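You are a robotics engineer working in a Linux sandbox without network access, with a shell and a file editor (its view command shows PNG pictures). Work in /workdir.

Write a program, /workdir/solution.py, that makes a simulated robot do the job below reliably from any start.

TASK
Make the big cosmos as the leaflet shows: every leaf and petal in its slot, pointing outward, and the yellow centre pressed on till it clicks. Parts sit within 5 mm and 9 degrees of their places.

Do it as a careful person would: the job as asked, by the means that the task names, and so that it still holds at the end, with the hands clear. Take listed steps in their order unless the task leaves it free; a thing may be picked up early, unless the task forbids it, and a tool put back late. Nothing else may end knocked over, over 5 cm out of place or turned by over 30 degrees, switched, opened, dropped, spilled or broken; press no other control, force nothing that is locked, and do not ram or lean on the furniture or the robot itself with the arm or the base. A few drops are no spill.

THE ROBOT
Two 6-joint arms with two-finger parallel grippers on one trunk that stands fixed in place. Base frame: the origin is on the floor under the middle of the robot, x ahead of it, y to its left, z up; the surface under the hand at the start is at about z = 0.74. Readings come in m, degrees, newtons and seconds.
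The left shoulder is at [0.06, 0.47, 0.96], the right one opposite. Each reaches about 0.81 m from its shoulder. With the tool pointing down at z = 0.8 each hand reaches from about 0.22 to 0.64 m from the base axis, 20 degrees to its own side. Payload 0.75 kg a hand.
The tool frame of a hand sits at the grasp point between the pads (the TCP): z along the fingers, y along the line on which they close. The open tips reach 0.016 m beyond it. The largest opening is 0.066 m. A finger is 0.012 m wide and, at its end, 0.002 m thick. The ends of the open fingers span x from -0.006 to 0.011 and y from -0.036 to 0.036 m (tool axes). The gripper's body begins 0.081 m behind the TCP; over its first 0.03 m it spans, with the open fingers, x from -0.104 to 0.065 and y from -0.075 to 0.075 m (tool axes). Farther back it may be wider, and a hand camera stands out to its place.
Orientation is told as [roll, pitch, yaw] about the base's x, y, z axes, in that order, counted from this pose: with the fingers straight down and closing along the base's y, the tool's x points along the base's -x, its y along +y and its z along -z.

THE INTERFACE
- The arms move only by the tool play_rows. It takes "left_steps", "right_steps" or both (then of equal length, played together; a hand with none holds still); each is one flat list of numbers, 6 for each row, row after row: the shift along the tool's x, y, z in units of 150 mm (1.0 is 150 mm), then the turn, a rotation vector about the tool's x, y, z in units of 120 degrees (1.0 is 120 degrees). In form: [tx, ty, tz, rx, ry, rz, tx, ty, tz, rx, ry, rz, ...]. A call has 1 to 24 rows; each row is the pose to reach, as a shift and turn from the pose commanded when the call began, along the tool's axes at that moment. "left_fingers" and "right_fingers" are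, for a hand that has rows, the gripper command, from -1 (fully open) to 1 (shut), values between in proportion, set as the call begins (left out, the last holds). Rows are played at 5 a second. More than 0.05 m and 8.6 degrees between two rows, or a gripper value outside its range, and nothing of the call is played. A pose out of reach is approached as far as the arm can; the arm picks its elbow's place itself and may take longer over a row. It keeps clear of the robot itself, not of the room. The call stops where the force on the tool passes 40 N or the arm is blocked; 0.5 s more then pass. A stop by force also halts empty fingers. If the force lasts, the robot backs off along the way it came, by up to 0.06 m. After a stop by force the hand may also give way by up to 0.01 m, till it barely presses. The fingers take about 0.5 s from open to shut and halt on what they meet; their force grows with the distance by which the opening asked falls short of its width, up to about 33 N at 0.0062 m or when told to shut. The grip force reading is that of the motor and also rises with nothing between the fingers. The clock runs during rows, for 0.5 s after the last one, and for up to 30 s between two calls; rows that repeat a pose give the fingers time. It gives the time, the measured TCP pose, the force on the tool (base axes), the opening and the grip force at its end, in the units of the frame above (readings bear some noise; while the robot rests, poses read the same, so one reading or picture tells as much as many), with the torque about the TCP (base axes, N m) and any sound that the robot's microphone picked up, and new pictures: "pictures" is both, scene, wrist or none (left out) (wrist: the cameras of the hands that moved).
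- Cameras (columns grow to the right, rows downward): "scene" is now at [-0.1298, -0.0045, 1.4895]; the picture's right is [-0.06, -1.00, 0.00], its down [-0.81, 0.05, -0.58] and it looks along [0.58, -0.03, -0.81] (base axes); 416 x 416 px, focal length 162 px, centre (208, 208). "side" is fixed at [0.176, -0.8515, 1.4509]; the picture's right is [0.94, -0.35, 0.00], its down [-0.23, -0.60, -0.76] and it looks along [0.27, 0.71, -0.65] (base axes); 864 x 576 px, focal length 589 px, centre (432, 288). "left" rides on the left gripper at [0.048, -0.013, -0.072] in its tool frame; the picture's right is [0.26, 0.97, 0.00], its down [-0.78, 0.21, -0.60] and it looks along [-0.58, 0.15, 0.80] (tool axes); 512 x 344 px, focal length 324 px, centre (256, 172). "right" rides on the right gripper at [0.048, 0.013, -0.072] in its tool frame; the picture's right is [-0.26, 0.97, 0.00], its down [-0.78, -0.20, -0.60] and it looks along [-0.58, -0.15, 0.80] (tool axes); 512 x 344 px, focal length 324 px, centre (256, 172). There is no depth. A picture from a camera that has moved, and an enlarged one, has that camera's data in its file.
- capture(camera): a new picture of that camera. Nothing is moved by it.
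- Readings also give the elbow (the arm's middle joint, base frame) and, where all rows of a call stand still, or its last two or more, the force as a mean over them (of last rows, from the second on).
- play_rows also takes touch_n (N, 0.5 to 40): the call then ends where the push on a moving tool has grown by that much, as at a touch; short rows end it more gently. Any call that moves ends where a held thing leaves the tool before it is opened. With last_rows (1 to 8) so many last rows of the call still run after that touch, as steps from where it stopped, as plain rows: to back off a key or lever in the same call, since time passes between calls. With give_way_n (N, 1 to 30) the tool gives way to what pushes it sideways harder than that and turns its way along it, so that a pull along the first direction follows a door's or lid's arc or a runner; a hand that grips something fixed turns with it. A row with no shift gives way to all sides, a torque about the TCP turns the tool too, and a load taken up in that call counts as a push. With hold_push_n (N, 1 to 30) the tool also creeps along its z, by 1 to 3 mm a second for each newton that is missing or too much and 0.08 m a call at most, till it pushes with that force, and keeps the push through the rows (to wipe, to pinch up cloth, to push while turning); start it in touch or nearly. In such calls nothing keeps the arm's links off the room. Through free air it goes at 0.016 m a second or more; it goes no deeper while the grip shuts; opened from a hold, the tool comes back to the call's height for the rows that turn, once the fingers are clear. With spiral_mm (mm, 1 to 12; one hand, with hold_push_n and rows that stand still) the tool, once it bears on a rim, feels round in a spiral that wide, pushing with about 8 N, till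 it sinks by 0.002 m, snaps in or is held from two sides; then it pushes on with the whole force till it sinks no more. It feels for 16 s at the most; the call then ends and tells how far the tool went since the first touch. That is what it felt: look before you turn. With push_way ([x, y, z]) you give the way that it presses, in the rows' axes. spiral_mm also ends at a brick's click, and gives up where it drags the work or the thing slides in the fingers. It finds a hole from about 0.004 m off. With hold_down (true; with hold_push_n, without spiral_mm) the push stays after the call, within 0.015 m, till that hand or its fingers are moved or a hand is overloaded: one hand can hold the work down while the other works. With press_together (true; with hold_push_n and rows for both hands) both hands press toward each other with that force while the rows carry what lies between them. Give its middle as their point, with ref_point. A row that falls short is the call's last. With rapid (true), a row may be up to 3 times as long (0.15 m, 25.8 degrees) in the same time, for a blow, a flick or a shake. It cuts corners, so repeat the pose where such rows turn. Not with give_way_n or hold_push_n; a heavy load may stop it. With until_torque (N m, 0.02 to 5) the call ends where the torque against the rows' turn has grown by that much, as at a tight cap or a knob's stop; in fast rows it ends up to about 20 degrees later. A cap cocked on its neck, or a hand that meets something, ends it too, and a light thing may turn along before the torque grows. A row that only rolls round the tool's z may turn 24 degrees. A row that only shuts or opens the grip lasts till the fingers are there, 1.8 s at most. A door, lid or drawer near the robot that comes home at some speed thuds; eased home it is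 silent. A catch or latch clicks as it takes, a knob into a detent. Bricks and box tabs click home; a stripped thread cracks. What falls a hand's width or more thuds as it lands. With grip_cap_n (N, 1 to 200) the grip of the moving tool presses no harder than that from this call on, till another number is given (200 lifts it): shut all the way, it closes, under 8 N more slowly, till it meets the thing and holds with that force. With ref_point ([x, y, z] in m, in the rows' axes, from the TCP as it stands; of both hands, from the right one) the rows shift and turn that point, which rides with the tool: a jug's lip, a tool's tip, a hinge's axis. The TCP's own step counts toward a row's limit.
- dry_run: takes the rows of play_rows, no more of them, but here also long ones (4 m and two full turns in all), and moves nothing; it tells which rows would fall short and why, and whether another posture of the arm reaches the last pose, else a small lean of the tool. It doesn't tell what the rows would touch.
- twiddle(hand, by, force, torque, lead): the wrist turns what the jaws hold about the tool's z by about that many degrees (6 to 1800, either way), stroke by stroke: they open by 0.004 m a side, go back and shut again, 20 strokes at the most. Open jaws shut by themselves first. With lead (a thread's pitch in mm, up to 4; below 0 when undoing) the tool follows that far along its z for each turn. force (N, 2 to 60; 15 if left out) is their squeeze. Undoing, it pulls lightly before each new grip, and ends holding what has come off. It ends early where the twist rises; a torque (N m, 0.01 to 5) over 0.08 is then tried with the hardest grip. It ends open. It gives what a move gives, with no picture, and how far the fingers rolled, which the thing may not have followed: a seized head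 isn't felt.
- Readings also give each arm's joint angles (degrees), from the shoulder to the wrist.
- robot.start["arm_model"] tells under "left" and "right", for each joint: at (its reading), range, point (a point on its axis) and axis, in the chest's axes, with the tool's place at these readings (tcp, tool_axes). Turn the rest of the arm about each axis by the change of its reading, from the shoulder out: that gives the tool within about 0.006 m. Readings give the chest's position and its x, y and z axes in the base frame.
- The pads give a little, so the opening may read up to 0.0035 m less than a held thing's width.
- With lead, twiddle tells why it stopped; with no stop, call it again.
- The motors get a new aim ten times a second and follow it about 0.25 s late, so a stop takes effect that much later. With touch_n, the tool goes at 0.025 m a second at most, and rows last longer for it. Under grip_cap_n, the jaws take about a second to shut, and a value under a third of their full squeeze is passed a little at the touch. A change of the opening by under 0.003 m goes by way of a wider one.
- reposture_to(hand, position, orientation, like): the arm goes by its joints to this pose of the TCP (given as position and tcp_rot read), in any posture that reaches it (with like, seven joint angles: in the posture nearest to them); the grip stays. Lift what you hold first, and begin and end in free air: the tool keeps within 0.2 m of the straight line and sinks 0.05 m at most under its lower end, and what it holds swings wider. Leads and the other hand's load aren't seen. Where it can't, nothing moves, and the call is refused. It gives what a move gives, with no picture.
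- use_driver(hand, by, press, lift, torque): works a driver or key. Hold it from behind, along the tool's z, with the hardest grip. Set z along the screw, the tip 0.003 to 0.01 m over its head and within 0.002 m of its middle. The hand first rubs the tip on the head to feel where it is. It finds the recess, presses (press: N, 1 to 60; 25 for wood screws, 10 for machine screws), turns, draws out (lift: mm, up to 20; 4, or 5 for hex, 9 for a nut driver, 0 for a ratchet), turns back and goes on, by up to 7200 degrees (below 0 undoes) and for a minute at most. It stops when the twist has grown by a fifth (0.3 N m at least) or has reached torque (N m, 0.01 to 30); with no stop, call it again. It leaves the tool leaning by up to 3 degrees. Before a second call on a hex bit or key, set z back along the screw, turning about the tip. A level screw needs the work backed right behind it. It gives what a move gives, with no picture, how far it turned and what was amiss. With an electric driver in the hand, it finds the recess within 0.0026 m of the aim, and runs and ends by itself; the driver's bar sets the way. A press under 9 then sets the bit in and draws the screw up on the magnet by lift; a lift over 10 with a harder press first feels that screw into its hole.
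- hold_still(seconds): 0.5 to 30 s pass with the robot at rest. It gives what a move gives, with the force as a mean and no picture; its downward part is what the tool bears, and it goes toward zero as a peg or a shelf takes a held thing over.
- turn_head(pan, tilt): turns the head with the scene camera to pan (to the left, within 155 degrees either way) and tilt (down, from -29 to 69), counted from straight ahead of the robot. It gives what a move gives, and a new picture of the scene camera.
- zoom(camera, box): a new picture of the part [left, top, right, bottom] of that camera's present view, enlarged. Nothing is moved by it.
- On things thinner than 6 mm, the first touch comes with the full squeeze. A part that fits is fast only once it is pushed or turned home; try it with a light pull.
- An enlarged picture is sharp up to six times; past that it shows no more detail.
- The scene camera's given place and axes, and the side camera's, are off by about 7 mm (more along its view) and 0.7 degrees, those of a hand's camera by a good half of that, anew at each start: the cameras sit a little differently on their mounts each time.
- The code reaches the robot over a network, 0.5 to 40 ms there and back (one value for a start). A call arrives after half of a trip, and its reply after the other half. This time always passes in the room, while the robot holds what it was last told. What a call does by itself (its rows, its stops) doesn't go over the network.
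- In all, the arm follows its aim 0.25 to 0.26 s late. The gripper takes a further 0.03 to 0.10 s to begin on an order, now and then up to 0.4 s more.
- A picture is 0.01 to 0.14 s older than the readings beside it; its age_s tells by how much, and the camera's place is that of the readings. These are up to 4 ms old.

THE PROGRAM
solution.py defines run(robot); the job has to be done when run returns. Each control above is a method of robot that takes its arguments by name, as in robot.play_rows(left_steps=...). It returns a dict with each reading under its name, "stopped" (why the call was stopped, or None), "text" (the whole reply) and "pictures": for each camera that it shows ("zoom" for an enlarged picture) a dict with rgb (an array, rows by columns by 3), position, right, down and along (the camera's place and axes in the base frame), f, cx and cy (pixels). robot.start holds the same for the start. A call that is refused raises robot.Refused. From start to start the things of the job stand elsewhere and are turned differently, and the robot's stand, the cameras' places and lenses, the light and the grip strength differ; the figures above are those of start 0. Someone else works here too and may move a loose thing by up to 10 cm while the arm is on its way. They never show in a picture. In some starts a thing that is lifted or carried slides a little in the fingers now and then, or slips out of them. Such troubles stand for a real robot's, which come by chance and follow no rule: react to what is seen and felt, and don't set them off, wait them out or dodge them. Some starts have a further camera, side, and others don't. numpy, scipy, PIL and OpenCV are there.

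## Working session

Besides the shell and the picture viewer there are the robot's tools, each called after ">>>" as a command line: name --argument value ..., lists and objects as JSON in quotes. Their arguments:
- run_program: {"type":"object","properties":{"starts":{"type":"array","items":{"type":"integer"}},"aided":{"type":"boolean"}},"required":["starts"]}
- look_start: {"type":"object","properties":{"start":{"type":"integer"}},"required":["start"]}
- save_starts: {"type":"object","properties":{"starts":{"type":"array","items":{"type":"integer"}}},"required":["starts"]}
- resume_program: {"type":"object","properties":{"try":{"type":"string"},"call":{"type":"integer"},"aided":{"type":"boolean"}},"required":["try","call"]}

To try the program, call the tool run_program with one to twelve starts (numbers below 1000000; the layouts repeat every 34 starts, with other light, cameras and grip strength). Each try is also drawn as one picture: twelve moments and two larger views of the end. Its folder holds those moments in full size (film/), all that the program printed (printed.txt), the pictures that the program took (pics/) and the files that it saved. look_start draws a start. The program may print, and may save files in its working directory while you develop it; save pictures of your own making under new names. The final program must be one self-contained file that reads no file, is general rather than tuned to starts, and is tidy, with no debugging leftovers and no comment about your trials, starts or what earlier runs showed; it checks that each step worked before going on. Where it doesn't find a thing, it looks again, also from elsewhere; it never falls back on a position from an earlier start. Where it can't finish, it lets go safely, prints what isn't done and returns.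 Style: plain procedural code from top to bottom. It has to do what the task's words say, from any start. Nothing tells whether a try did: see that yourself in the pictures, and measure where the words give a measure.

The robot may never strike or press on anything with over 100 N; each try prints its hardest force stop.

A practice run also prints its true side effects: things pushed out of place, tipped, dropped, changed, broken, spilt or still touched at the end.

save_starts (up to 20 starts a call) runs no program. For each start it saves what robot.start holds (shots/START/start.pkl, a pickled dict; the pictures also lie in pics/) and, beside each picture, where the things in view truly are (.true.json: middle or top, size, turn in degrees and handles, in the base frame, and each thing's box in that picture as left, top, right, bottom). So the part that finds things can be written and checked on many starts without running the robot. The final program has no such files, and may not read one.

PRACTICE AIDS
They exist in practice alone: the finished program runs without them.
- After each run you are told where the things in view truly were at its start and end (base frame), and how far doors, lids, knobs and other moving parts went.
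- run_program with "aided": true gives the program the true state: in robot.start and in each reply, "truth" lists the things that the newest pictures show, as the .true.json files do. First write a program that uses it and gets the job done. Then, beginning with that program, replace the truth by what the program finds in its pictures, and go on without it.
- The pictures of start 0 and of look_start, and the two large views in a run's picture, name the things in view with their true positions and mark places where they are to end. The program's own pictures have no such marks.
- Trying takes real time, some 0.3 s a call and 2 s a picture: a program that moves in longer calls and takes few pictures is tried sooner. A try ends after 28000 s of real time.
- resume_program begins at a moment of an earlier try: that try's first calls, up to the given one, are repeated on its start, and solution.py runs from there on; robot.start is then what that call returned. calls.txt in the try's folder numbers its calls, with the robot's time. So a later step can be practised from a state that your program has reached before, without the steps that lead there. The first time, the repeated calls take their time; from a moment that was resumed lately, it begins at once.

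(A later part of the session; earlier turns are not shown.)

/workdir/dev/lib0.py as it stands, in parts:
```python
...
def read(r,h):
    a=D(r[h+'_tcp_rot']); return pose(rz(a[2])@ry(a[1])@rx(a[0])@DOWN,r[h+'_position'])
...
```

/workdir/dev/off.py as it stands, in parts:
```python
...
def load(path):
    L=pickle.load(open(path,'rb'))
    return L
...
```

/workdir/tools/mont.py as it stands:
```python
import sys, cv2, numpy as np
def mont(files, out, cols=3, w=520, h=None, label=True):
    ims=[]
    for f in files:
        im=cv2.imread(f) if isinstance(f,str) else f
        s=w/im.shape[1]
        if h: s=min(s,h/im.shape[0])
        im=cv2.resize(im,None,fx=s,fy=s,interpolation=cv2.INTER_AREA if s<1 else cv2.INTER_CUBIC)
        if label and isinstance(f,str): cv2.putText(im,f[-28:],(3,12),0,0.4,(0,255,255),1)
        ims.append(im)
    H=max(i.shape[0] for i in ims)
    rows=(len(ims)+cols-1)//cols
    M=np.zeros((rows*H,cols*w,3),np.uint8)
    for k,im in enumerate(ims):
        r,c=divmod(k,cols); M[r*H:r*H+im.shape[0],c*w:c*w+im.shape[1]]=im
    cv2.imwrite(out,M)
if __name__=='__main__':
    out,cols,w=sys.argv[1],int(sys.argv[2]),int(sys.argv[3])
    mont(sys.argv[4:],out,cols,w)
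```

```bash
cd /workdir; cat src/c_vision.py
```

```text
# ---------------------------------------------------------------- pictures

def soft(x):
    return 0.5 + 0.5 * np.tanh(x)


def make_view(picture, mend=np.eye(4), white=None):
    """A picture with its camera pose and its colours as logarithms relative to the grey table."""
    u, _, v = np.linalg.svd(np.c_[picture["right"], picture["down"], picture["along"]])
    T = shift(*picture["position"])
    T[:3, :3] = u @ v
    rgb = cv2.GaussianBlur(picture["rgb"].astype("f4"), (0, 0), 0.7)
    log = np.log(rgb + 6)
    if white is None:
        pixels = log[::3, ::3].reshape(-1, 3)
        pixels = pixels[pixels.mean(1) > 4.1]
        white = np.zeros(3)
        for spread in (0.35, 0.15, 0.08):
            white = np.median(pixels[np.ptp(pixels - white, axis=1) < spread], axis=0)
    log = (log - white).astype("f4")
    return Record(T=T @ mend, f=picture["f"], centre=np.array([picture["cx"], picture["cy"]]), white=white, rgb=rgb,
                  red=log[..., 0] - log[..., 1], blue=log[..., 2] - log[..., 1], light=log.mean(2), maps={},
                  tool=None)


def project(view, points):
    q = (points - view.T[:3, 3]) @ view.T[:3, :3]
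    return q[..., :2] / np.maximum(q[..., 2:], 0.01) * view.f + view.centre


def cast(view, pixels, z):
    """Where the rays of these pixels meet the height z."""
    rays = np.c_[(pixels - view.centre) / view.f, np.ones(len(pixels))] @ view.T[:3, :3].T
    return view.T[:3, 3] + rays * ((z - view.T[2, 3]) / np.minimum(rays[:, 2], -0.05))[:, None]


def sample(image, pixels, outside=0.0):
    flat = (pixels.reshape(-1, 2) - 0.5).astype("f4")
    count = len(flat)
    flat = np.vstack([flat, np.zeros((-count % 1024, 2), "f4")]).reshape(-1, 1024, 2)
    out = cv2.remap(image, flat, None, cv2.INTER_LINEAR, borderMode=cv2.BORDER_CONSTANT, borderValue=(outside,) * 3)
    return out.reshape(-1, *image.shape[2:])[:count].reshape(pixels.shape[:-1] + image.shape[2:])


def colour(view, name):
    """How well each pixel fits a material, from 0 to 1."""
    if name not in view.maps:
        red, blue, light = view.red, view.blue, view.light
        if name == "large":
            fit = soft((red - 0.19) / 0.04) * soft((blue - 0.1 * red + 0.07) / 0.05) * soft((light + 1.5) / 0.2)
        elif name == "leaf":
            fit = soft((-red - 0.14) / 0.05) * soft((-blue - 0.2) / 0.08)
        elif name == "wood":
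            fit = soft((red - 0.12) / 0.04) * soft((-blue - 0.2) / 0.05) * soft((blue + 1.0) / 0.1)
        elif name == "centre":
            fit = soft((red - 0.08) / 0.05) * soft((0.55 - red) / 0.05) * soft((-blue - 1.0) / 0.15)
        elif name == "pale":
            fit = soft((0.11 - abs(red)) / 0.03) * soft((-blue - 0.17) / 0.05) * soft((blue + 0.75) / 0.1)
        elif name == "grey":
            fit = soft((0.1 - abs(red)) / 0.03) * soft((0.11 - abs(blue)) / 0.03) * soft((light + 1.0) / 0.1)
        else:
            ground = np.zeros_like(light)
            for _ in range(2):
                table = colour(view, "grey") * (light < ground + 0.2)
                ground = wide_blur(table * light) / (wide_blur(table) + 0.02)
            fit = soft((light - ground - 0.17) / 0.06) * soft((0.12 - abs(red)) / 0.03) * soft((blue + 0.6) / 0.1)
        view.maps[name] = fit.astype("f4")
    return view.maps[name]


def wide_blur(image):
    small = cv2.resize(image.astype("f4"), None, fx=1 / 8, fy=1 / 8, interpolation=cv2.INTER_AREA)
    return cv2.resize(cv2.GaussianBlur(small, (0, 0), 4), image.shape[::-1])


def contrast(view):
    return view.rgb


# ---------------------------------------------------------------- fitting a shape to edges

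def find_edges(view, image, points, tangents, reach):
    """For each point, the strongest edge across its tangent within reach (pixels)."""
    def change(values):
        step = values[:, 8:] - values[:, :-8]
        return np.nan_to_num(norm(step - 0.7 * step.mean(-1, keepdims=True)))

    at = project(view, points)
    along = project(view, points + 1e-4 * tangents) - at
    normal = along[:, ::-1] * [1, -1] / (norm(along)[:, None] + 1e-12)
    steps = np.arange(-4 * np.ceil(reach) - 12, 4 * np.ceil(reach) + 13) / 4
    profile = sample(image, at[:, None] + normal[:, None] * steps[:, None], np.nan)
    strength, steps, rows = change(np.log(profile + 8)), steps[4:-4], np.arange(len(at))
    peak = (strength[:, 5:-5] >= strength[:, 6:-4]) & (strength[:, 5:-5] >= strength[:, 4:-6])
    best = (peak * np.sqrt(strength[:, 5:-5]) * np.exp(-0.5 * (steps[5:-5] / reach) ** 2)).argmax(1) + 5
    near = best[:, None] + np.arange(-5, 6)
    slope = change(profile)[rows[:, None], near]
    weight = np.maximum(slope - 0.75 * slope.max(1, keepdims=True), 0) + 1e-9
    offset = (weight * steps[near]).sum(1) / weight.sum(1)
    found = peak[rows, best - 5] & (strength[rows, best] > 0.035) & np.isfinite(profile).all((1, 2))
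    return at + normal * offset[:, None], normal, found


def fit_edges(views, edges, T, spread, reaches, image=contrast, prior=None):
    """Move the pose T till edges(view, T) lie on edges of the pictures.

    spread tells how far the pose may be from prior along and about its own axes, reaches how far (m) each round
    looks. Gives the pose and the share of the edge points that were met.
    """
    prior = T if prior is None else prior
    share = 0.0
    for reach in reaches:
        matches = []
        for view in views:
            points, tangents = edges(view, T)
            if len(points):
                scale = view.f / np.median(norm(carry(T, points) - view.T[:3, 3]))
                pixels = max(reach * scale, 1.5)
                target, normal, found = find_edges(view, image(view), carry(T, points), tangents @ T[:3, :3].T, pixels)
                matches.append((view, points, target, normal, found, pixels / 3))
        if not matches:
            return T, 0.0
        for _ in range(3):
            tries = T @ nudged(np.eye(4), np.vstack([np.zeros(6), 1e-5 * np.eye(6)]))
            miss = np.hstack([((project(view, carry(tries, points)) - target) * normal).sum(-1) / noise + 1e3 * ~found
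                              for view, points, target, normal, found, noise in matches])
            slope = (miss[1:] - miss[0]) / 1e-5
            weight = (miss[0] < 500) / (1 + miss[0] ** 2) ** 1.5
            pull = np.diag(1 / np.asarray(spread) ** 2)
            step = np.linalg.solve((slope * weight) @ slope.T + pull,
                                   pull @ gap(np.eye(4), inv(T) @ prior) - (slope * weight) @ miss[0])
            T = T @ nudged(np.eye(4), step)
        share = float((abs(miss[0]) < 1.5).mean())
    return T, share


def spread_of(mm, degrees):
    return np.r_[np.broadcast_to(mm, 3) * MM, np.broadcast_to(degrees, 3) * DEG]


# ---------------------------------------------------------------- finding parts by their colours

STALK = {"large": "large", "small": "pale", "leaf": "leaf"}
HEAD = shift(0, 0, COLLAR)


def part_score(view, kind, poses):
    """How well the colours of the picture fit a part at each of these poses (about 1 at best)."""
    def mean_of(name, points, outside=0.0):
        return sample(colour(view, name), project(view, carry(poses, points)), outside).mean(-1)

    tip = RIMS[kind][-1]
    ring = np.vstack([blade_points(kind, (1, -1), 5 * MM), tip + np.array([(5, 0, 0), (4, 8, 0), (4, -8, 0)]) * MM])
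    collar = np.array([(0, y, z) for y in (-3, 3) for z in (18, 23, 28)]) * MM
    beside = np.array([(0, y, z) for y in (-10, 10) for z in (8, 16, 24)]) * MM
    return (0.75 * (mean_of(kind, blade_points(kind, (-0.8, -0.3, 0.3, 0.8))) - 0.8 * mean_of(kind, ring))
            + 0.25 * (mean_of(STALK[kind], collar) - mean_of(STALK[kind], beside))
            + 0.1 * mean_of("wood", collar - [0, 0, 15 * MM]))


def polish(score, T, spread, rounds=7, count=160):
    """Climb score(poses) from the pose T by ever smaller random steps."""
    for k in range(rounds):
        steps = RANDOM.normal(size=(count, 6)) * spread * 0.72 ** k
        steps[0] = 0
        poses = nudged(T, steps)
        scores = score(poses)
        T = poses[scores.argmax()]
    return T, float(scores.max())


def resting_poses(kind):
    """How a part can rest, with the middle of its blade over the origin."""
    lying = LYING[kind]
    tilts = np.array([4 * DEG, lying, lying - 13 * DEG, lying + 12 * DEG])
    poses = shift(0, 0, TABLE + np.array([6, 2, 2, 21]) * MM) @ turn("y", tilts)
    middle = carry(poses, blade_points(kind, (0,))).mean(1)
    return shift(-middle[:, 0]) @ poses, middle[:, 2]


def find_parts(view, kind, near=None, within=np.inf, most=12):
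    """The poses that fit a part of this kind best, with their scores. What one explains is wiped for the next."""
    view = Record(**{**vars(view), "maps": {**view.maps, kind: colour(view, kind).copy()}})
    pixels = np.argwhere(view.maps[kind][::2, ::2] > 0.6)[:, ::-1] * 2 + 0.5
    poses = []
    for rest, height in zip(*resting_poses(kind)):
        places = np.unique(np.round(cast(view, pixels, height)[:, :2] / 0.008), axis=0) * 0.008
        keep = (places[:, 0] > 0.2) & (places[:, 0] < 0.8) & (abs(places[:, 1]) < 0.72)
        if near is not None:
            keep &= norm(places - near[:2]) < within
        places = places[keep]
        spins = turn("z", np.arange(0, 360, 15) * DEG)
        poses.append((shift(places[:, :1], places[:, 1:]) @ spins @ rest).reshape(-1, 4, 4))
    poses = np.concatenate(poses)
    if not len(poses):
        return []
    scores = np.hstack([part_score(view, kind, chunk) for chunk in np.array_split(poses, len(poses) // 8000 + 1)])
    middle = shift(*blade_points(kind, (0,)).mean(0))
    places = (poses @ middle)[:, :3, 3]
    found = []
    while len(found) < most and scores.max() > 0.35:
        distance = norm(places - places[scores.argmax()])
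        left, tries = np.where(distance < 0.035, scores, -1), []
        while len(tries) < 5 and left.max() > 0.3:
            first = poses[left.argmax()]
            tries.append(polish(lambda T: part_score(view, kind, T @ inv(middle)), first @ middle,
                                spread_of(3, (3, 3, 7))))
            left[norm((poses - first)[:, :3, 0]) < 0.35] = -1
        T, score = max(tries, key=lambda t: t[1])
        found.append((T @ inv(middle), score))
        wipe(view, kind, found[-1][0])
        around = (distance < 0.09) & (scores > 0.3)
        scores[around] = np.minimum(scores[around], part_score(view, kind, poses[around]))
        scores[distance < 0.01] = -1
    return sorted(found, key=lambda t: -t[1])


def wipe(view, kind, T):
    body = np.vstack([RIMS[kind], RIMS[kind] * [1, -1, 1], [(0, HALF_Y, TAB), (0, -HALF_Y, TAB)]])
    cv2.fillConvexPoly(view.maps[kind], cv2.convexHull(project(view, carry(T, body)).astype("i4")), 0)


def fit_part(views, kind, T, spread, reaches=(3, 2, 1.2, 0.8, 0.6)):
    def edges(view, T):
        points, tangents = part_edges(kind, (inv(T) @ view.T)[:3, 3] + [0, 0, COLLAR], with_tab)
        points = points - [0, 0, COLLAR]
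        seen = ~behind_fingers(view, carry(T, points))
        return points[seen], tangents[seen]

    with_tab = T[2, 2] < 0.985 or T[2, 3] > TABLE + 0.03
    T, share = fit_edges(views, edges, T @ HEAD, spread, np.array(reaches) * MM)
    return T @ inv(HEAD), share


def behind_fingers(view, points):
    """Which of these points the hand's own fingers hide, or nearly so."""
    if view.tool is None:
        return np.zeros(len(points), bool)
    if "fingers" not in view.maps:
        mask = np.zeros(view.light.shape, "u1")
        for side in (1, -1):
            corners = (FINGER + [0, view.opening / 2, 0]) * [1, side, 1]
            cv2.fillConvexPoly(mask, cv2.convexHull(project(view, carry(view.tool, corners)).astype("i4")), 1)
        dark = (view.light < -0.8) & (abs(view.red) < 0.3)
        view.maps["fingers"] = cv2.dilate(mask & dark, np.ones((5, 5), "u1")).astype("f4")
    return sample(view.maps["fingers"], project(view, points), 1.0) > 0.3


# ---------------------------------------------------------------- finding the stand

def stand_edges(view, T):
    eye = (inv(T) @ view.T)[:3, 3]
    toward = np.arctan2(eye[1], eye[0])
    rings = [slot_edges(np.concatenate(list(SLOTS.values()))), arc(DISC_R, 0, np.arange(0, 360, 6) * DEG),
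             arc(BASE_R, BASE_TOP, toward + np.arange(80, 281, 8) * DEG)]
    for radius, low, high in ((BOSS_R, 3 * MM, BOSS_H - 2 * MM), (PEG_R, BOSS_H + 2 * MM, PEG_H - 3 * MM)):
        tangent = np.arccos(min(radius / norm(eye[:2]), 1))
        rings.append(segments([((radius * np.cos(a), radius * np.sin(a), low),
                                (radius * np.cos(a), radius * np.sin(a), high), 4)
                               for a in (toward - tangent, toward + tangent)]))
    points, tangents = (np.vstack(part) for part in zip(*rings))
    through = points + (eye - points) * (points[:, 2:] / (points[:, 2:] - eye[2]))
    hidden = (points[:, 2] < -MM) & (norm(through[:, :2]) < DISC_R + 6 * MM)
    hidden |= (points[:, 2] > -MM) & (eye[2] < 0.01)
    seen = ~hidden & ~behind_fingers(view, carry(T, points))
    return points[seen], tangents[seen]


def disc_score(view, poses, with_slots):
    def mean_of(image, points):
        return sample(image, project(view, carry(poses, points))).mean(-1)

    angles = np.arange(0, 360, 15) * DEG
    inside = np.vstack([arc(r * MM, 0, angles)[0] for r in (16, 35, 51)])
    outside = np.vstack([arc(DISC_R + 4 * MM, z, angles)[0] for z in (0, -DISC_H)])
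    green = colour(view, "leaf") * soft((view.light + 0.75) / 0.1)
    score = mean_of(green, inside) - mean_of(green, outside)
    if with_slots:
        slots = np.concatenate([SLOTS["large"], SLOTS["small"], SLOTS["small"]])
        holes, beside = (carry(slots, np.c_[0 * y, y, 0 * y] * MM).reshape(-1, 3)
                         for y in (np.array([-4, 0, 4]), np.array([-9, 9])))
        score += mean_of(view.light, beside) - mean_of(view.light, holes)
    return score


def find_stand(view):
    pixels = np.argwhere(colour(view, "leaf")[::2, ::2] > 0.6)[:, ::-1] * 2 + 0.5
    places = np.unique(np.round(cast(view, pixels, TABLE + STAND_H)[:, :2] / 0.004), axis=0) * 0.004
    places = places[(places[:, 0] > 0.2) & (places[:, 0] < 0.8)]
    if not len(places):
        return None, 0.0
    poses = shift(*places.T, TABLE + STAND_H)
    T = poses[disc_score(view, poses, False).argmax()]
    x, y, yaw = grid(np.arange(-4, 5) * 2 * MM, np.arange(-4, 5) * 2 * MM, np.arange(0, 360, 3) * DEG)
    poses = T @ shift(x, y) @ turn("z", yaw)
    scores = disc_score(view, poses, True)
    tries = []
    for _ in range(6):
        tries.append(polish(lambda T: disc_score(view, T, True), poses[scores.argmax()], spread_of(2, 1.5)))
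        scores[np.cos(yaw - yaw[scores.argmax()]) > 0.95] = -9
    T = max(tries, key=lambda t: t[1])[0]
    return fit_edges([view], stand_edges, T, spread_of(5, 3), np.array([2.5, 2, 1.2, 0.8]) * MM)
```

```bash
cd /workdir; cat src/d_motion.py dev/dbg.py dev/off.py
```

```text
# ---------------------------------------------------------------- moving the arms

REACH = 0.601
SAFE_HEIGHT = 0.94
SAG = np.array([0, 0, 0.004, 0, 0, 0])


def reading(arm):
    roll, pitch, yaw = np.array(arm.reply[arm.name + "_tcp_rot"]) * DEG
    told = shift(*arm.reply[arm.name + "_position"]) @ turn("z", yaw) @ turn("y", pitch) @ turn("x", roll) @ DOWN
    return nudged(told, arm.twist)


def opening_of(arm):
    return arm.reply[arm.name + "_opening"]


def make_arm(robot, name):
    """An arm, with its camera's place mended by how the fingers show in its picture."""
    side = 1 if name == "left" else -1
    arm = Record(robot=robot, name=name, side=side, shoulder=np.array([0.06, 0.47 * side, 0.96]), reply=robot.start,
                 sag=np.zeros(6), twist=np.zeros(6), load=np.zeros((0, 3)), mend=np.eye(4), white=None)
    arm.aim = shift(*reading(arm)[:3, 3]) @ DOWN
    view = make_view(robot.start["pictures"][name])
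    told = view.T = inv(reading(arm)) @ view.T
    dark = np.clip(view.rgb.mean(2), 35, 110)[..., None].repeat(3, 2)
    tool, _ = fit_edges([view], lambda *_: finger_edges(opening_of(arm)), np.eye(4), spread_of(3, 0.3),
                        np.array([9, 8, 5, 3, 1.5, 1, 0.6, 0.6]) * MM, lambda _: dark)
    arm.mend, arm.mount = inv(told) @ inv(tool) @ told, inv(tool) @ told
    return arm


def play(arm, poses, opening=None, **options):
    """Command the tool through these poses. Tells whether it was not stopped."""
    if opening is not None:
        options[arm.name + "_fingers"] = float(np.clip(1 - opening / 0.033, -1, 1))
    for first in range(0, len(poses), 24):
        chunk = poses[first:first + 24]
        rows = [gap(np.eye(4), inv(arm.aim) @ T) / np.repeat([0.15, 120 * DEG], 3) for T in chunk]
        arm.reply = arm.robot.play_rows(**{arm.name + "_steps": np.ravel(rows).tolist()}, **options)
        arm.aim = chunk[-1]
        if arm.reply["stopped"]:
            arm.aim = nudged(reading(arm), arm.sag)
            return False
    return True


def line(A, B, stride=0.03):
    step = gap(A, B)
    count = int(max(norm(step[:3]) / stride, norm(step[3:]) / (7 * DEG))) + 1
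    return list(nudged(A, np.outer(np.arange(1, count + 1) / count, step)))


def within_reach(arm, T):
    """T, leaned about the fingertips toward the shoulder as far as the arm's length asks for."""
    for _ in range(4):
        wrist = wrist_of(arm, T)
        axis = np.cross(T[:3, 2], wrist / norm(wrist))
        excess = max(norm(wrist) - REACH, 0)
        T = nudged(T @ shift(*PAD), np.r_[0, 0, 0, axis * excess / 0.217 / max(axis @ axis, 0.1)]) @ shift(*-PAD)
    return T


def glide(arm, T, stride=0.03, learn=0.0, **options):
    """Go straight to T, allowing for the arm's sag, and learn that share of what is still missing."""
    free = play(arm, line(arm.aim, within_reach(arm, nudged(T, arm.sag)), stride), **options)
    missing = gap(reading(arm), T)
    if free:
        arm.sag = np.clip(arm.sag + learn * missing, -spread_of(30, 8), spread_of(30, 8))
    return missing


HAND_CORNERS = np.vstack([np.c_[tuple(grid(*box))] for box in (
    ((-2, 9), (-36, 36), (17,)), ((-20, 27), (-75, 75), (-68,)), ((-114,), (-25, 25), (-92, -135)),
    ((68,), (-28, 28), (-68, -94)), ((-45, 45), (-45, 45), (-230,)))]) * MM


def travel(arm, T, height=SAFE_HEIGHT, **options):
    """Go up, across with the hand and its load above that height, and down to T."""
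    arm.sag = SAG - arm.twist
    ends = np.stack([arm.aim, within_reach(arm, nudged(T, arm.sag))])
    wrists, q = wrist_of(arm, ends), joints_for(arm, ends)
    share = np.linspace(0, 1, 120)[:, None]
    waist, radius, z = (np.c_[q[:, 0], norm(wrists[:, :2]), wrists[:, 2]].T @ np.c_[1 - share, share].T)
    last = (1 - share) * q[0, 3:] + share * q[1, 3:]

    def poses(waist, radius, z, last):
        radius = np.minimum(radius, np.sqrt(max(REACH, *norm(wrists)) ** 2 - z ** 2))
        return tool_at(arm, np.c_[radius * np.cos(waist), radius * np.sin(waist), z], last)

    lowest = carry(poses(waist, radius, z, last), np.vstack([HAND_CORNERS, arm.load]))[..., 2].min(1)
    high = poses(waist, radius, z + np.maximum(height - lowest, 0), last)
    rows = []
    for leg in (rise(arm, ends[0], high[0]), high, rise(arm, ends[1], high[-1])[::-1]):
        previous = rows[-1] if rows else arm.aim
        for pose, following in zip(leg, [*leg[1:], None]):
            step = None if following is None else gap(previous, following)
            if step is None or norm(step[:3]) > 0.04 or norm(step[3:]) > 7.8 * DEG:
                rows += line(previous, pose, 0.045) if norm(gap(previous, pose)) > 1e-4 else []
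                previous = pose
    return play(arm, rows + [ends[1]], **options)


def rise(arm, low, high):
    """Poses from low up to high, drawn toward the shoulder where the arm is too short for a straight way."""
    poses = nudged(low, np.outer(np.linspace(0, 1, 40), gap(low, high)))
    return poses


def look(arm, point=None, half=None):
    """A view from the hand's camera, enlarged round a point if one is given."""
    if point is None:
        picture = arm.robot.capture(camera=arm.name)["pictures"][arm.name]
    else:
        lens = arm.robot.start["pictures"][arm.name]
        camera = Record(T=reading(arm) @ arm.mount, f=lens["f"], centre=np.array([lens["cx"], lens["cy"]]))
        picture = enlarge(arm.robot, arm.name, camera, lens["rgb"].shape, point, half)
    view = make_view(picture, arm.mend)
    view.tool, view.opening = nudged(view.T @ inv(arm.mount), arm.twist), opening_of(arm)
    view.T = view.tool @ arm.mount
    return view


def level(arm, view, stand):
    """The stand is upright, so any lean that it shows is the tool's. Mends the arm, the view and the stand's pose."""
    step = np.r_[0, 0, 0, np.cross(stand[:3, 2], UP)]
    arm.twist, arm.sag = arm.twist + step, arm.sag - step
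    mend = nudged(view.tool, step) @ inv(view.tool)
    view.tool, view.T = mend @ view.tool, mend @ view.T
    return mend @ stand


def enlarge(robot, name, camera, shape, point, half):
    size = np.array(shape[1::-1], float)
    reach = size / 2 * np.clip(half * camera.f / norm(point - camera.T[:3, 3]) / (size[1] / 2), 1 / 6, 1)
    middle = np.clip(project(camera, point), reach, size - reach)
    return robot.zoom(camera=name, box=np.r_[middle - reach, middle + reach].tolist())["pictures"]["zoom"]


def park(arm):
    waist = 40 * DEG * arm.side
    travel(arm, shift(*arm.shoulder) @ turn("z", waist) @ shift(0.3, 0, 0.03) @ DOWN)


import pickle, time
np.set_printoptions(precision=1, suppress=True, linewidth=170)
LOG = []
KIND = {"large petal": "large", "small petal": "small", "crepe leaf": "leaf"}
def show(step): return np.r_[step[:3] / MM, step[3:] / DEG].round(1)
def true_pose(t):
    if t["name"] == "flower stand": return shift(t["centre"][0], t["centre"][1], TABLE + STAND_H) @ turn("z", t["yaw"] * DEG)
    return shift(*t["centre"]) @ turn("z", t["yaw"] * DEG) @ turn("y", t["tilt"] * DEG) @ shift(-(t["size"][0] / 2 - HALF_X), 0, -t["size"][2] / 2)
def save(name="log.pkl"): pickle.dump(LOG, open(name, "wb"))
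_make_view = make_view
def make_view(picture, mend=np.eye(4), white=None):
    v = _make_view(picture, mend, white); v.picture, v.mend = picture, mend
    return v
def keep(tag, view, **more):
    LOG.append(dict(tag=tag, picture=view.picture, mend=view.mend, T=view.T, tool=getattr(view, "tool", None), opening=getattr(view, "opening", None), **more))
def paint(view, sets, k=1.5):
    im = cv2.resize(view.picture["rgb"][..., ::-1], None, fx=k, fy=k, interpolation=cv2.INTER_CUBIC)
    for P, c in zip(sets, [(255, 0, 0), (0, 255, 255), (0, 0, 255), (0, 255, 0), (255, 255, 0)] * 9):
        for u in project(view, P) * k: cv2.circle(im, (int(u[0]), int(u[1])), 1, c, -1)
    return im
def outline(view, kind, T): return carry(T, part_edges(kind, (inv(T) @ view.T)[:3, 3])[0])
import glob,sys
sys.path.insert(0,'/workdir/tools')
from mont import mont
for f in sorted(glob.glob('/workdir/src/*.py'))+['/workdir/dev/dbg.py']: exec(compile(open(f).read(),f,'exec'))
def load(path):
    L=pickle.load(open(path,'rb'))
    return L
def view_of(e):
    v=make_view(e['picture'],e['mend']); v.tool=e['tool']; v.T=e.get('T',v.T); v.opening=e['opening']; return v
```

```bash
cd /workdir; cat dev/act0.py dev/e9.py tools/sl.py
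```

```text
def grip_pose(theta, x=-2.5 * MM, z=20 * MM, flip=False):
    return shift(x, 0, z) @ turn("y", theta) @ turn("z", np.pi * flip) @ DOWN @ shift(*-PAD)


def truth_now(robot):
    t = robot.capture(camera="scene")["truth"]
    return t["things"] if isinstance(t, dict) else t


def back(T, d): return T @ shift(0, 0, -d)
def up(T, d): return nudged(T, [0, 0, d])
GAIN = np.array([.8, .8, .5, .8, .8, .8])
NO_Z = np.array([.6, .6, 0, .6, .6, .6])


def pick(a, kind, P, G, opening=0.026, way=back):
    travel(a, way(P @ G, 0.07), opening=0.066)
    print(" hover", show(glide(a, way(P @ G, 0.05), learn=1)))
    v = look(a); f = find_parts(v, kind, carry(P, blade_points(kind, (0,))).mean(0), .035, 1)
    P, sh = fit_part([v], kind, f[0][0], spread_of(5, 6)); keep("hover", v, kind=kind, P=P)
    print(" found", round(f[0][1], 2), round(sh, 2))
    glide(a, way(P @ G, 0.032), learn=GAIN, opening=max(opening, 0.04))
    print(" 18", show(glide(a, way(P @ G, 0.018), learn=GAIN)))
    v = look(a); Q, sh = fit_part([v], kind, P, spread_of(3, 2)); keep("near", v, kind=kind, P=Q)
    print(" refit", round(sh, 2), show(gap(P @ HEAD, Q @ HEAD))); P = Q
    print(" 10", show(glide(a, way(P @ G, 0.01), learn=GAIN, opening=opening)))
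    print(" 4", show(glide(a, way(P @ G, 0.004), learn=GAIN)))
    for k in range(3):
        e = glide(a, P @ G, learn=GAIN); print(" 0", show(e))
        if norm(e[:3]) < 1.3 * MM: break
    v = look(a); Q, sh = fit_part([v], kind, P, spread_of(2, 2)); keep("at", v, kind=kind, P=Q)
    print(" at", round(sh, 2), show(gap(P @ HEAD, Q @ HEAD)), "pad in part", (inv(Q) @ v.tool @ shift(*PAD))[:3, 3] / MM); P = Q
    play(a, [a.aim] * 3, opening=0.0); print(" shut", opening_of(a), a.reply[a.name + "_grip_force"], a.reply["stopped"])
    H = inv(v.tool) @ Q; H = nudged(H, [0, -(H @ HEAD)[1, 3], 0])
    glide(a, nudged(reading(a), [0, 0, 0.05]), 0.01)
    v = look(a); Q, sh = fit_part([v], kind, v.tool @ H, spread_of(2, 4)); keep("held", v, kind=kind, P=Q)
    print(" held", round(sh, 2), opening_of(a), show(gap(H @ HEAD, inv(v.tool) @ Q @ HEAD)), "vs plan", show(gap(inv(G) @ HEAD, inv(v.tool) @ Q @ HEAD)))
    v = look(a, (Q @ HEAD)[:3, 3], .018); keep("heldz", v, kind=kind, P=Q)
    return inv(v.tool) @ Q


def track_stand(v, S):
    S = polish(lambda T: disc_score(v, T, True), S, spread_of(5, 2), count=400)[0]
    return fit_edges([v], stand_edges, S, spread_of(5, 3), np.array([2.5, 2, 1.2, 0.8, 0.5]) * MM)


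def insert(a, kind, H, S, slot, release=0.022, aside=0):
    a.load = carry(H, np.vstack([RIMS[kind], [(0, 0, 0)]]))
    def goal(h): return S @ slot @ shift(0, 0, h) @ inv(H)
    def tab(): return gap(np.eye(4), inv(S @ slot) @ reading(a) @ H)
    def see(tag, wide=False, part=True):
        nonlocal S, H
        v = look(a)
        if wide and not aside: U, s1 = track_stand(v, S)
        elif wide: U, s1 = fit_edges([v], stand_edges, S, spread_of(5, 3), np.array([9, 7, 5, 3, 2, 1, .6]) * MM)
        else: U, s1 = fit_edges([v], stand_edges, S, spread_of(2, 1), np.array([1.5, 1, .6, .5]) * MM)
        U = level(a, v, U); Q, s2 = v.tool @ H, 0
        if part: Q, s2 = fit_part([v], kind, v.tool @ H, spread_of(.5, 2), (1.5, 1, .6, .5))
        keep(tag, v, kind=kind, P=Q, S=U)
        print(" ", tag, round(s1, 2), round(s2, 2), "dS", show(gap(S, U))[[0, 1, 2, 5]], "dH", show(gap(H, inv(v.tool) @ Q)), "tab", show(gap(np.eye(4), inv(U @ slot) @ Q)))
        S, H = U, inv(v.tool) @ Q
        return v
    def go(h, learn=GAIN):
        e = glide(a, goal(h), learn=learn); print("   ", round(h / MM), show(tab())[:3], a.reply["stopped"] or "", end=""); return e
    if aside:
        T = nudged(goal(0.04), (S @ slot)[:3, :3] @ [.02, aside, 0]); travel(a, T); glide(a, up(T, -.01), learn=1); see("aside", True)
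        go(0.03); see("above")
    else:
        travel(a, goal(0.045)); go(0.03, 1); see("above", True)
    for attempt in range(4):
        go(0.018); go(0.01); see("ten"); go(0.005)
        for h in (0, -4, -8, -12, -16, -20):
            go(h * MM, NO_Z)
            if tab()[2] > h * MM + 0.006: break
        v = see("down", part=False)
        if tab()[2] < -0.009: break
        Q = v.tool @ H; ray = Q[:3, 3] - v.T[:3, 3]; fix = ray * (-(inv(S @ slot) @ Q)[2, 3] / ray[2]); print("  fix", fix / MM)
        if abs(tab()[2]) < .005: H = inv(v.tool) @ nudged(Q, fix)
        go(0.025, 0)
    else: print("FAILED"); return S
    play(a, [a.aim] * 2, opening=release)
    glide(a, back(reading(a), 0.04)); play(a, [a.aim], opening=0.066)
    v = look(a); S, s1 = fit_edges([v], stand_edges, S, spread_of(2, 1), np.array([2.5, 1.5, 1, .6, .5]) * MM); Q, s2 = fit_part([v], kind, S @ slot @ shift(0, 0, -TAB), spread_of(3, 5)); keep("after", v, kind=kind, P=Q, S=S)
    print(" after", round(s1, 2), round(s2, 2), show(gap(np.eye(4), inv(S @ slot) @ Q))); a.load = np.zeros((0, 3))
    return S


def scene_view(robot):
    """The whole work area from the head, stitched from four enlarged pictures."""
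    lens = make_view(robot.turn_head(pan=0, tilt=50)["pictures"]["scene"])
    left, bottom = project(lens, np.array([0.23, 0.72, TABLE]))
    side = int(np.ceil((lens.centre[0] - left) / 2))
    left, bottom = int(lens.centre[0]) - 2 * side, int(bottom)
    tiles = [robot.zoom(camera="scene", box=[left + k * side, bottom - side, left + (k + 1) * side, bottom])
             ["pictures"]["zoom"] for k in range(4)]
    print([(t["rgb"].shape, round(t["f"], 1), round(t["cx"], 1), round(t["cy"], 1)) for t in tiles[::3]], side)
    return make_view({**tiles[0], "rgb": np.hstack([tile["rgb"] for tile in tiles])})


def run(robot):
    try:
        arms = [make_arm(robot, n) for n in ("left", "right")]
        for a in arms: park(a)
        v = scene_view(robot); keep("scene", v)
        m = ndimage.uniform_filter(colour(v, "centre"), 21) - 2 * ndimage.uniform_filter(colour(v, "centre"), 61)
        c = cast(v, np.array([np.unravel_index(m.argmax(), m.shape)[::-1]]), .752)[0]
        a = min(arms, key=lambda a: norm(c - a.shoulder)); d = c - a.shoulder
        if norm(d[:2]) < .56 and c[1] < -.25:
            for yaw, lean in ((0, 0), (0, 30), (70, 30), (-70, 30)):
                T = shift(*c) @ turn("z", np.arctan2(d[1], d[0]) + yaw * DEG) @ turn("y", -lean * DEG) @ DOWN @ shift(.01, 0, -.1)
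                travel(a, T, height=.94 if lean == 0 else .85, opening=.066); keep("centre", look(a, c, .04), c=c)
    finally: save()
exec(open('/workdir/dev/off.py').read())
# usage: sl.py run selection(tags or a:b) cols width
L=load(f'/workdir/runs/{sys.argv[1]}/log.pkl'); sel=sys.argv[2]; ims=[]
for i,e in enumerate(L):
    if (':' in sel and int(sel.split(':')[0])<=i<int(sel.split(':')[1])) or e['tag'] in sel.split(',') or str(i) in sel.split(','):
        v=view_of(e); sets=[]
        if e.get('P') is not None and len(sys.argv)<6: sets.append(outline(v,e['kind'],e['P']))
        if e.get('S') is not None and len(sys.argv)<6: sets.append(carry(e['S'],stand_edges(v,e['S'])[0]))
        for p in e.get('pts',[]): sets.append(p)
        im=paint(v,sets); cv2.putText(im,f"{i} {e['tag']}",(4,24),0,.9,(0,255,255),2); ims.append(im)
mont(ims,'/workdir/tmp/a.png',int(sys.argv[3]),int(sys.argv[4]))
```

```bash
cd /workdir; cat tools/mont.py; python -c "
import json
t=json.load(open('shots/0/pics/000_scene.true.json'))
t=t['things'] if isinstance(t,dict) else t
for x in t: print(x)
"
```

```text
import sys, cv2, numpy as np
def mont(files, out, cols=3, w=520, h=None, label=True):
    ims=[]
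    for f in files:
        im=cv2.imread(f) if isinstance(f,str) else f
        s=w/im.shape[1]
        if h: s=min(s,h/im.shape[0])
        im=cv2.resize(im,None,fx=s,fy=s,interpolation=cv2.INTER_AREA if s<1 else cv2.INTER_CUBIC)
        if label and isinstance(f,str): cv2.putText(im,f[-28:],(3,12),0,0.4,(0,255,255),1)
        ims.append(im)
    H=max(i.shape[0] for i in ims)
    rows=(len(ims)+cols-1)//cols
    M=np.zeros((rows*H,cols*w,3),np.uint8)
    for k,im in enumerate(ims):
        r,c=divmod(k,cols); M[r*H:r*H+im.shape[0],c*w:c*w+im.shape[1]]=im
    cv2.imwrite(out,M)
if __name__=='__main__':
    out,cols,w=sys.argv[1],int(sys.argv[2]),int(sys.argv[3])
    mont(sys.argv[4:],out,cols,w)
{'name': 'flower stand', 'centre': [0.524, 0.013, 0.816], 'size': [0.151, 0.151, 0.152], 'yaw': -68.0, 'tilt': 0, 'foot_top_z': [0.74, 0.892], 'box': [187, 171, 212, 202]}
{'name': 'large petal', 'centre': [0.315, 0.1, 0.742], 'size': [0.091, 0.064, 0.047], 'yaw': 3.0, 'tilt': 27, 'foot_top_z': [0.701, 0.784], 'box': [178, 215, 190, 232]}
{'name': 'large petal', 'centre': [0.337, 0.349, 0.749], 'size': [0.091, 0.064, 0.047], 'yaw': -4.0, 'tilt': 19, 'foot_top_z': [0.712, 0.786], 'box': [131, 213, 144, 231]}
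{'name': 'large petal', 'centre': [0.355, 0.258, 0.767], 'size': [0.091, 0.064, 0.047], 'yaw': -4.0, 'tilt': 4, 'foot_top_z': [0.74, 0.793], 'box': [148, 207, 160, 224]}
{'name': 'large petal', 'centre': [0.35, 0.188, 0.767], 'size': [0.091, 0.064, 0.047], 'yaw': -4.0, 'tilt': 4, 'foot_top_z': [0.74, 0.793], 'box': [161, 207, 174, 224]}
{'name': 'large petal', 'centre': [0.544, 0.373, 0.767], 'size': [0.091, 0.064, 0.047], 'yaw': -11.0, 'tilt': 4, 'foot_top_z': [0.74, 0.793], 'box': [133, 183, 144, 197]}
{'name': 'large petal', 'centre': [0.531, 0.305, 0.767], 'size': [0.091, 0.064, 0.047], 'yaw': -11.0, 'tilt': 4, 'foot_top_z': [0.74, 0.793], 'box': [145, 184, 155, 198]}
{'name': 'large petal', 'centre': [0.519, 0.236, 0.767], 'size': [0.091, 0.064, 0.047], 'yaw': -11.0, 'tilt': 4, 'foot_top_z': [0.74, 0.793], 'box': [156, 185, 167, 199]}
{'name': 'large petal', 'centre': [0.506, 0.167, 0.767], 'size': [0.091, 0.064, 0.047], 'yaw': -11.0, 'tilt': 4, 'foot_top_z': [0.74, 0.793], 'box': [168, 186, 179, 201]}
{'name': 'small petal', 'centre': [0.364, -0.033, 0.742], 'size': [0.055, 0.04, 0.056], 'yaw': -122.0, 'tilt': 47, 'foot_top_z': [0.703, 0.781], 'box': [203, 210, 216, 218]}
{'name': 'small petal', 'centre': [0.606, -0.144, 0.742], 'size': [0.055, 0.04, 0.056], 'yaw': -1.0, 'tilt': 47, 'foot_top_z': [0.703, 0.781]}
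{'name': 'small petal', 'centre': [0.317, -0.189, 0.752], 'size': [0.055, 0.04, 0.056], 'yaw': -5.0, 'tilt': 32, 'foot_top_z': [0.713, 0.79], 'box': [236, 212, 243, 226]}
{'name': 'small petal', 'centre': [0.34, -0.291, 0.772], 'size': [0.055, 0.04, 0.056], 'yaw': 0.0, 'tilt': 4, 'foot_top_z': [0.743, 0.802], 'box': [255, 205, 262, 218]}
{'name': 'small petal', 'centre': [0.445, -0.173, 0.742], 'size': [0.055, 0.04, 0.056], 'yaw': 81.0, 'tilt': 47, 'foot_top_z': [0.703, 0.781], 'box': [226, 197, 239, 203]}
{'name': 'crepe leaf', 'centre': [0.453, -0.274, 0.77], 'size': [0.08, 0.04, 0.054], 'yaw': -1.0, 'tilt': 4, 'foot_top_z': [0.741, 0.8], 'box': [247, 188, 255, 203]}
{'name': 'crepe leaf', 'centre': [0.375, -0.478, 0.742], 'size': [0.08, 0.04, 0.054], 'yaw': -61.0, 'tilt': 34, 'foot_top_z': [0.697, 0.787], 'box': [282, 203, 294, 212]}
```

```bash
cd /workdir; cat > tmp/m.py <<'E'
exec(open('/workdir/dev/off.py').read())
ims=[]
for s in (0,1,2,5,6,7):
    e=load(f'/workdir/runs/013_start{s}/log.pkl')[0]; ims.append(e['picture']['rgb'][...,::-1])
cv2.imwrite('/workdir/tmp/a.png',np.vstack(ims[:4]))
E
python tmp/m.py
```

```text
(no output)
```

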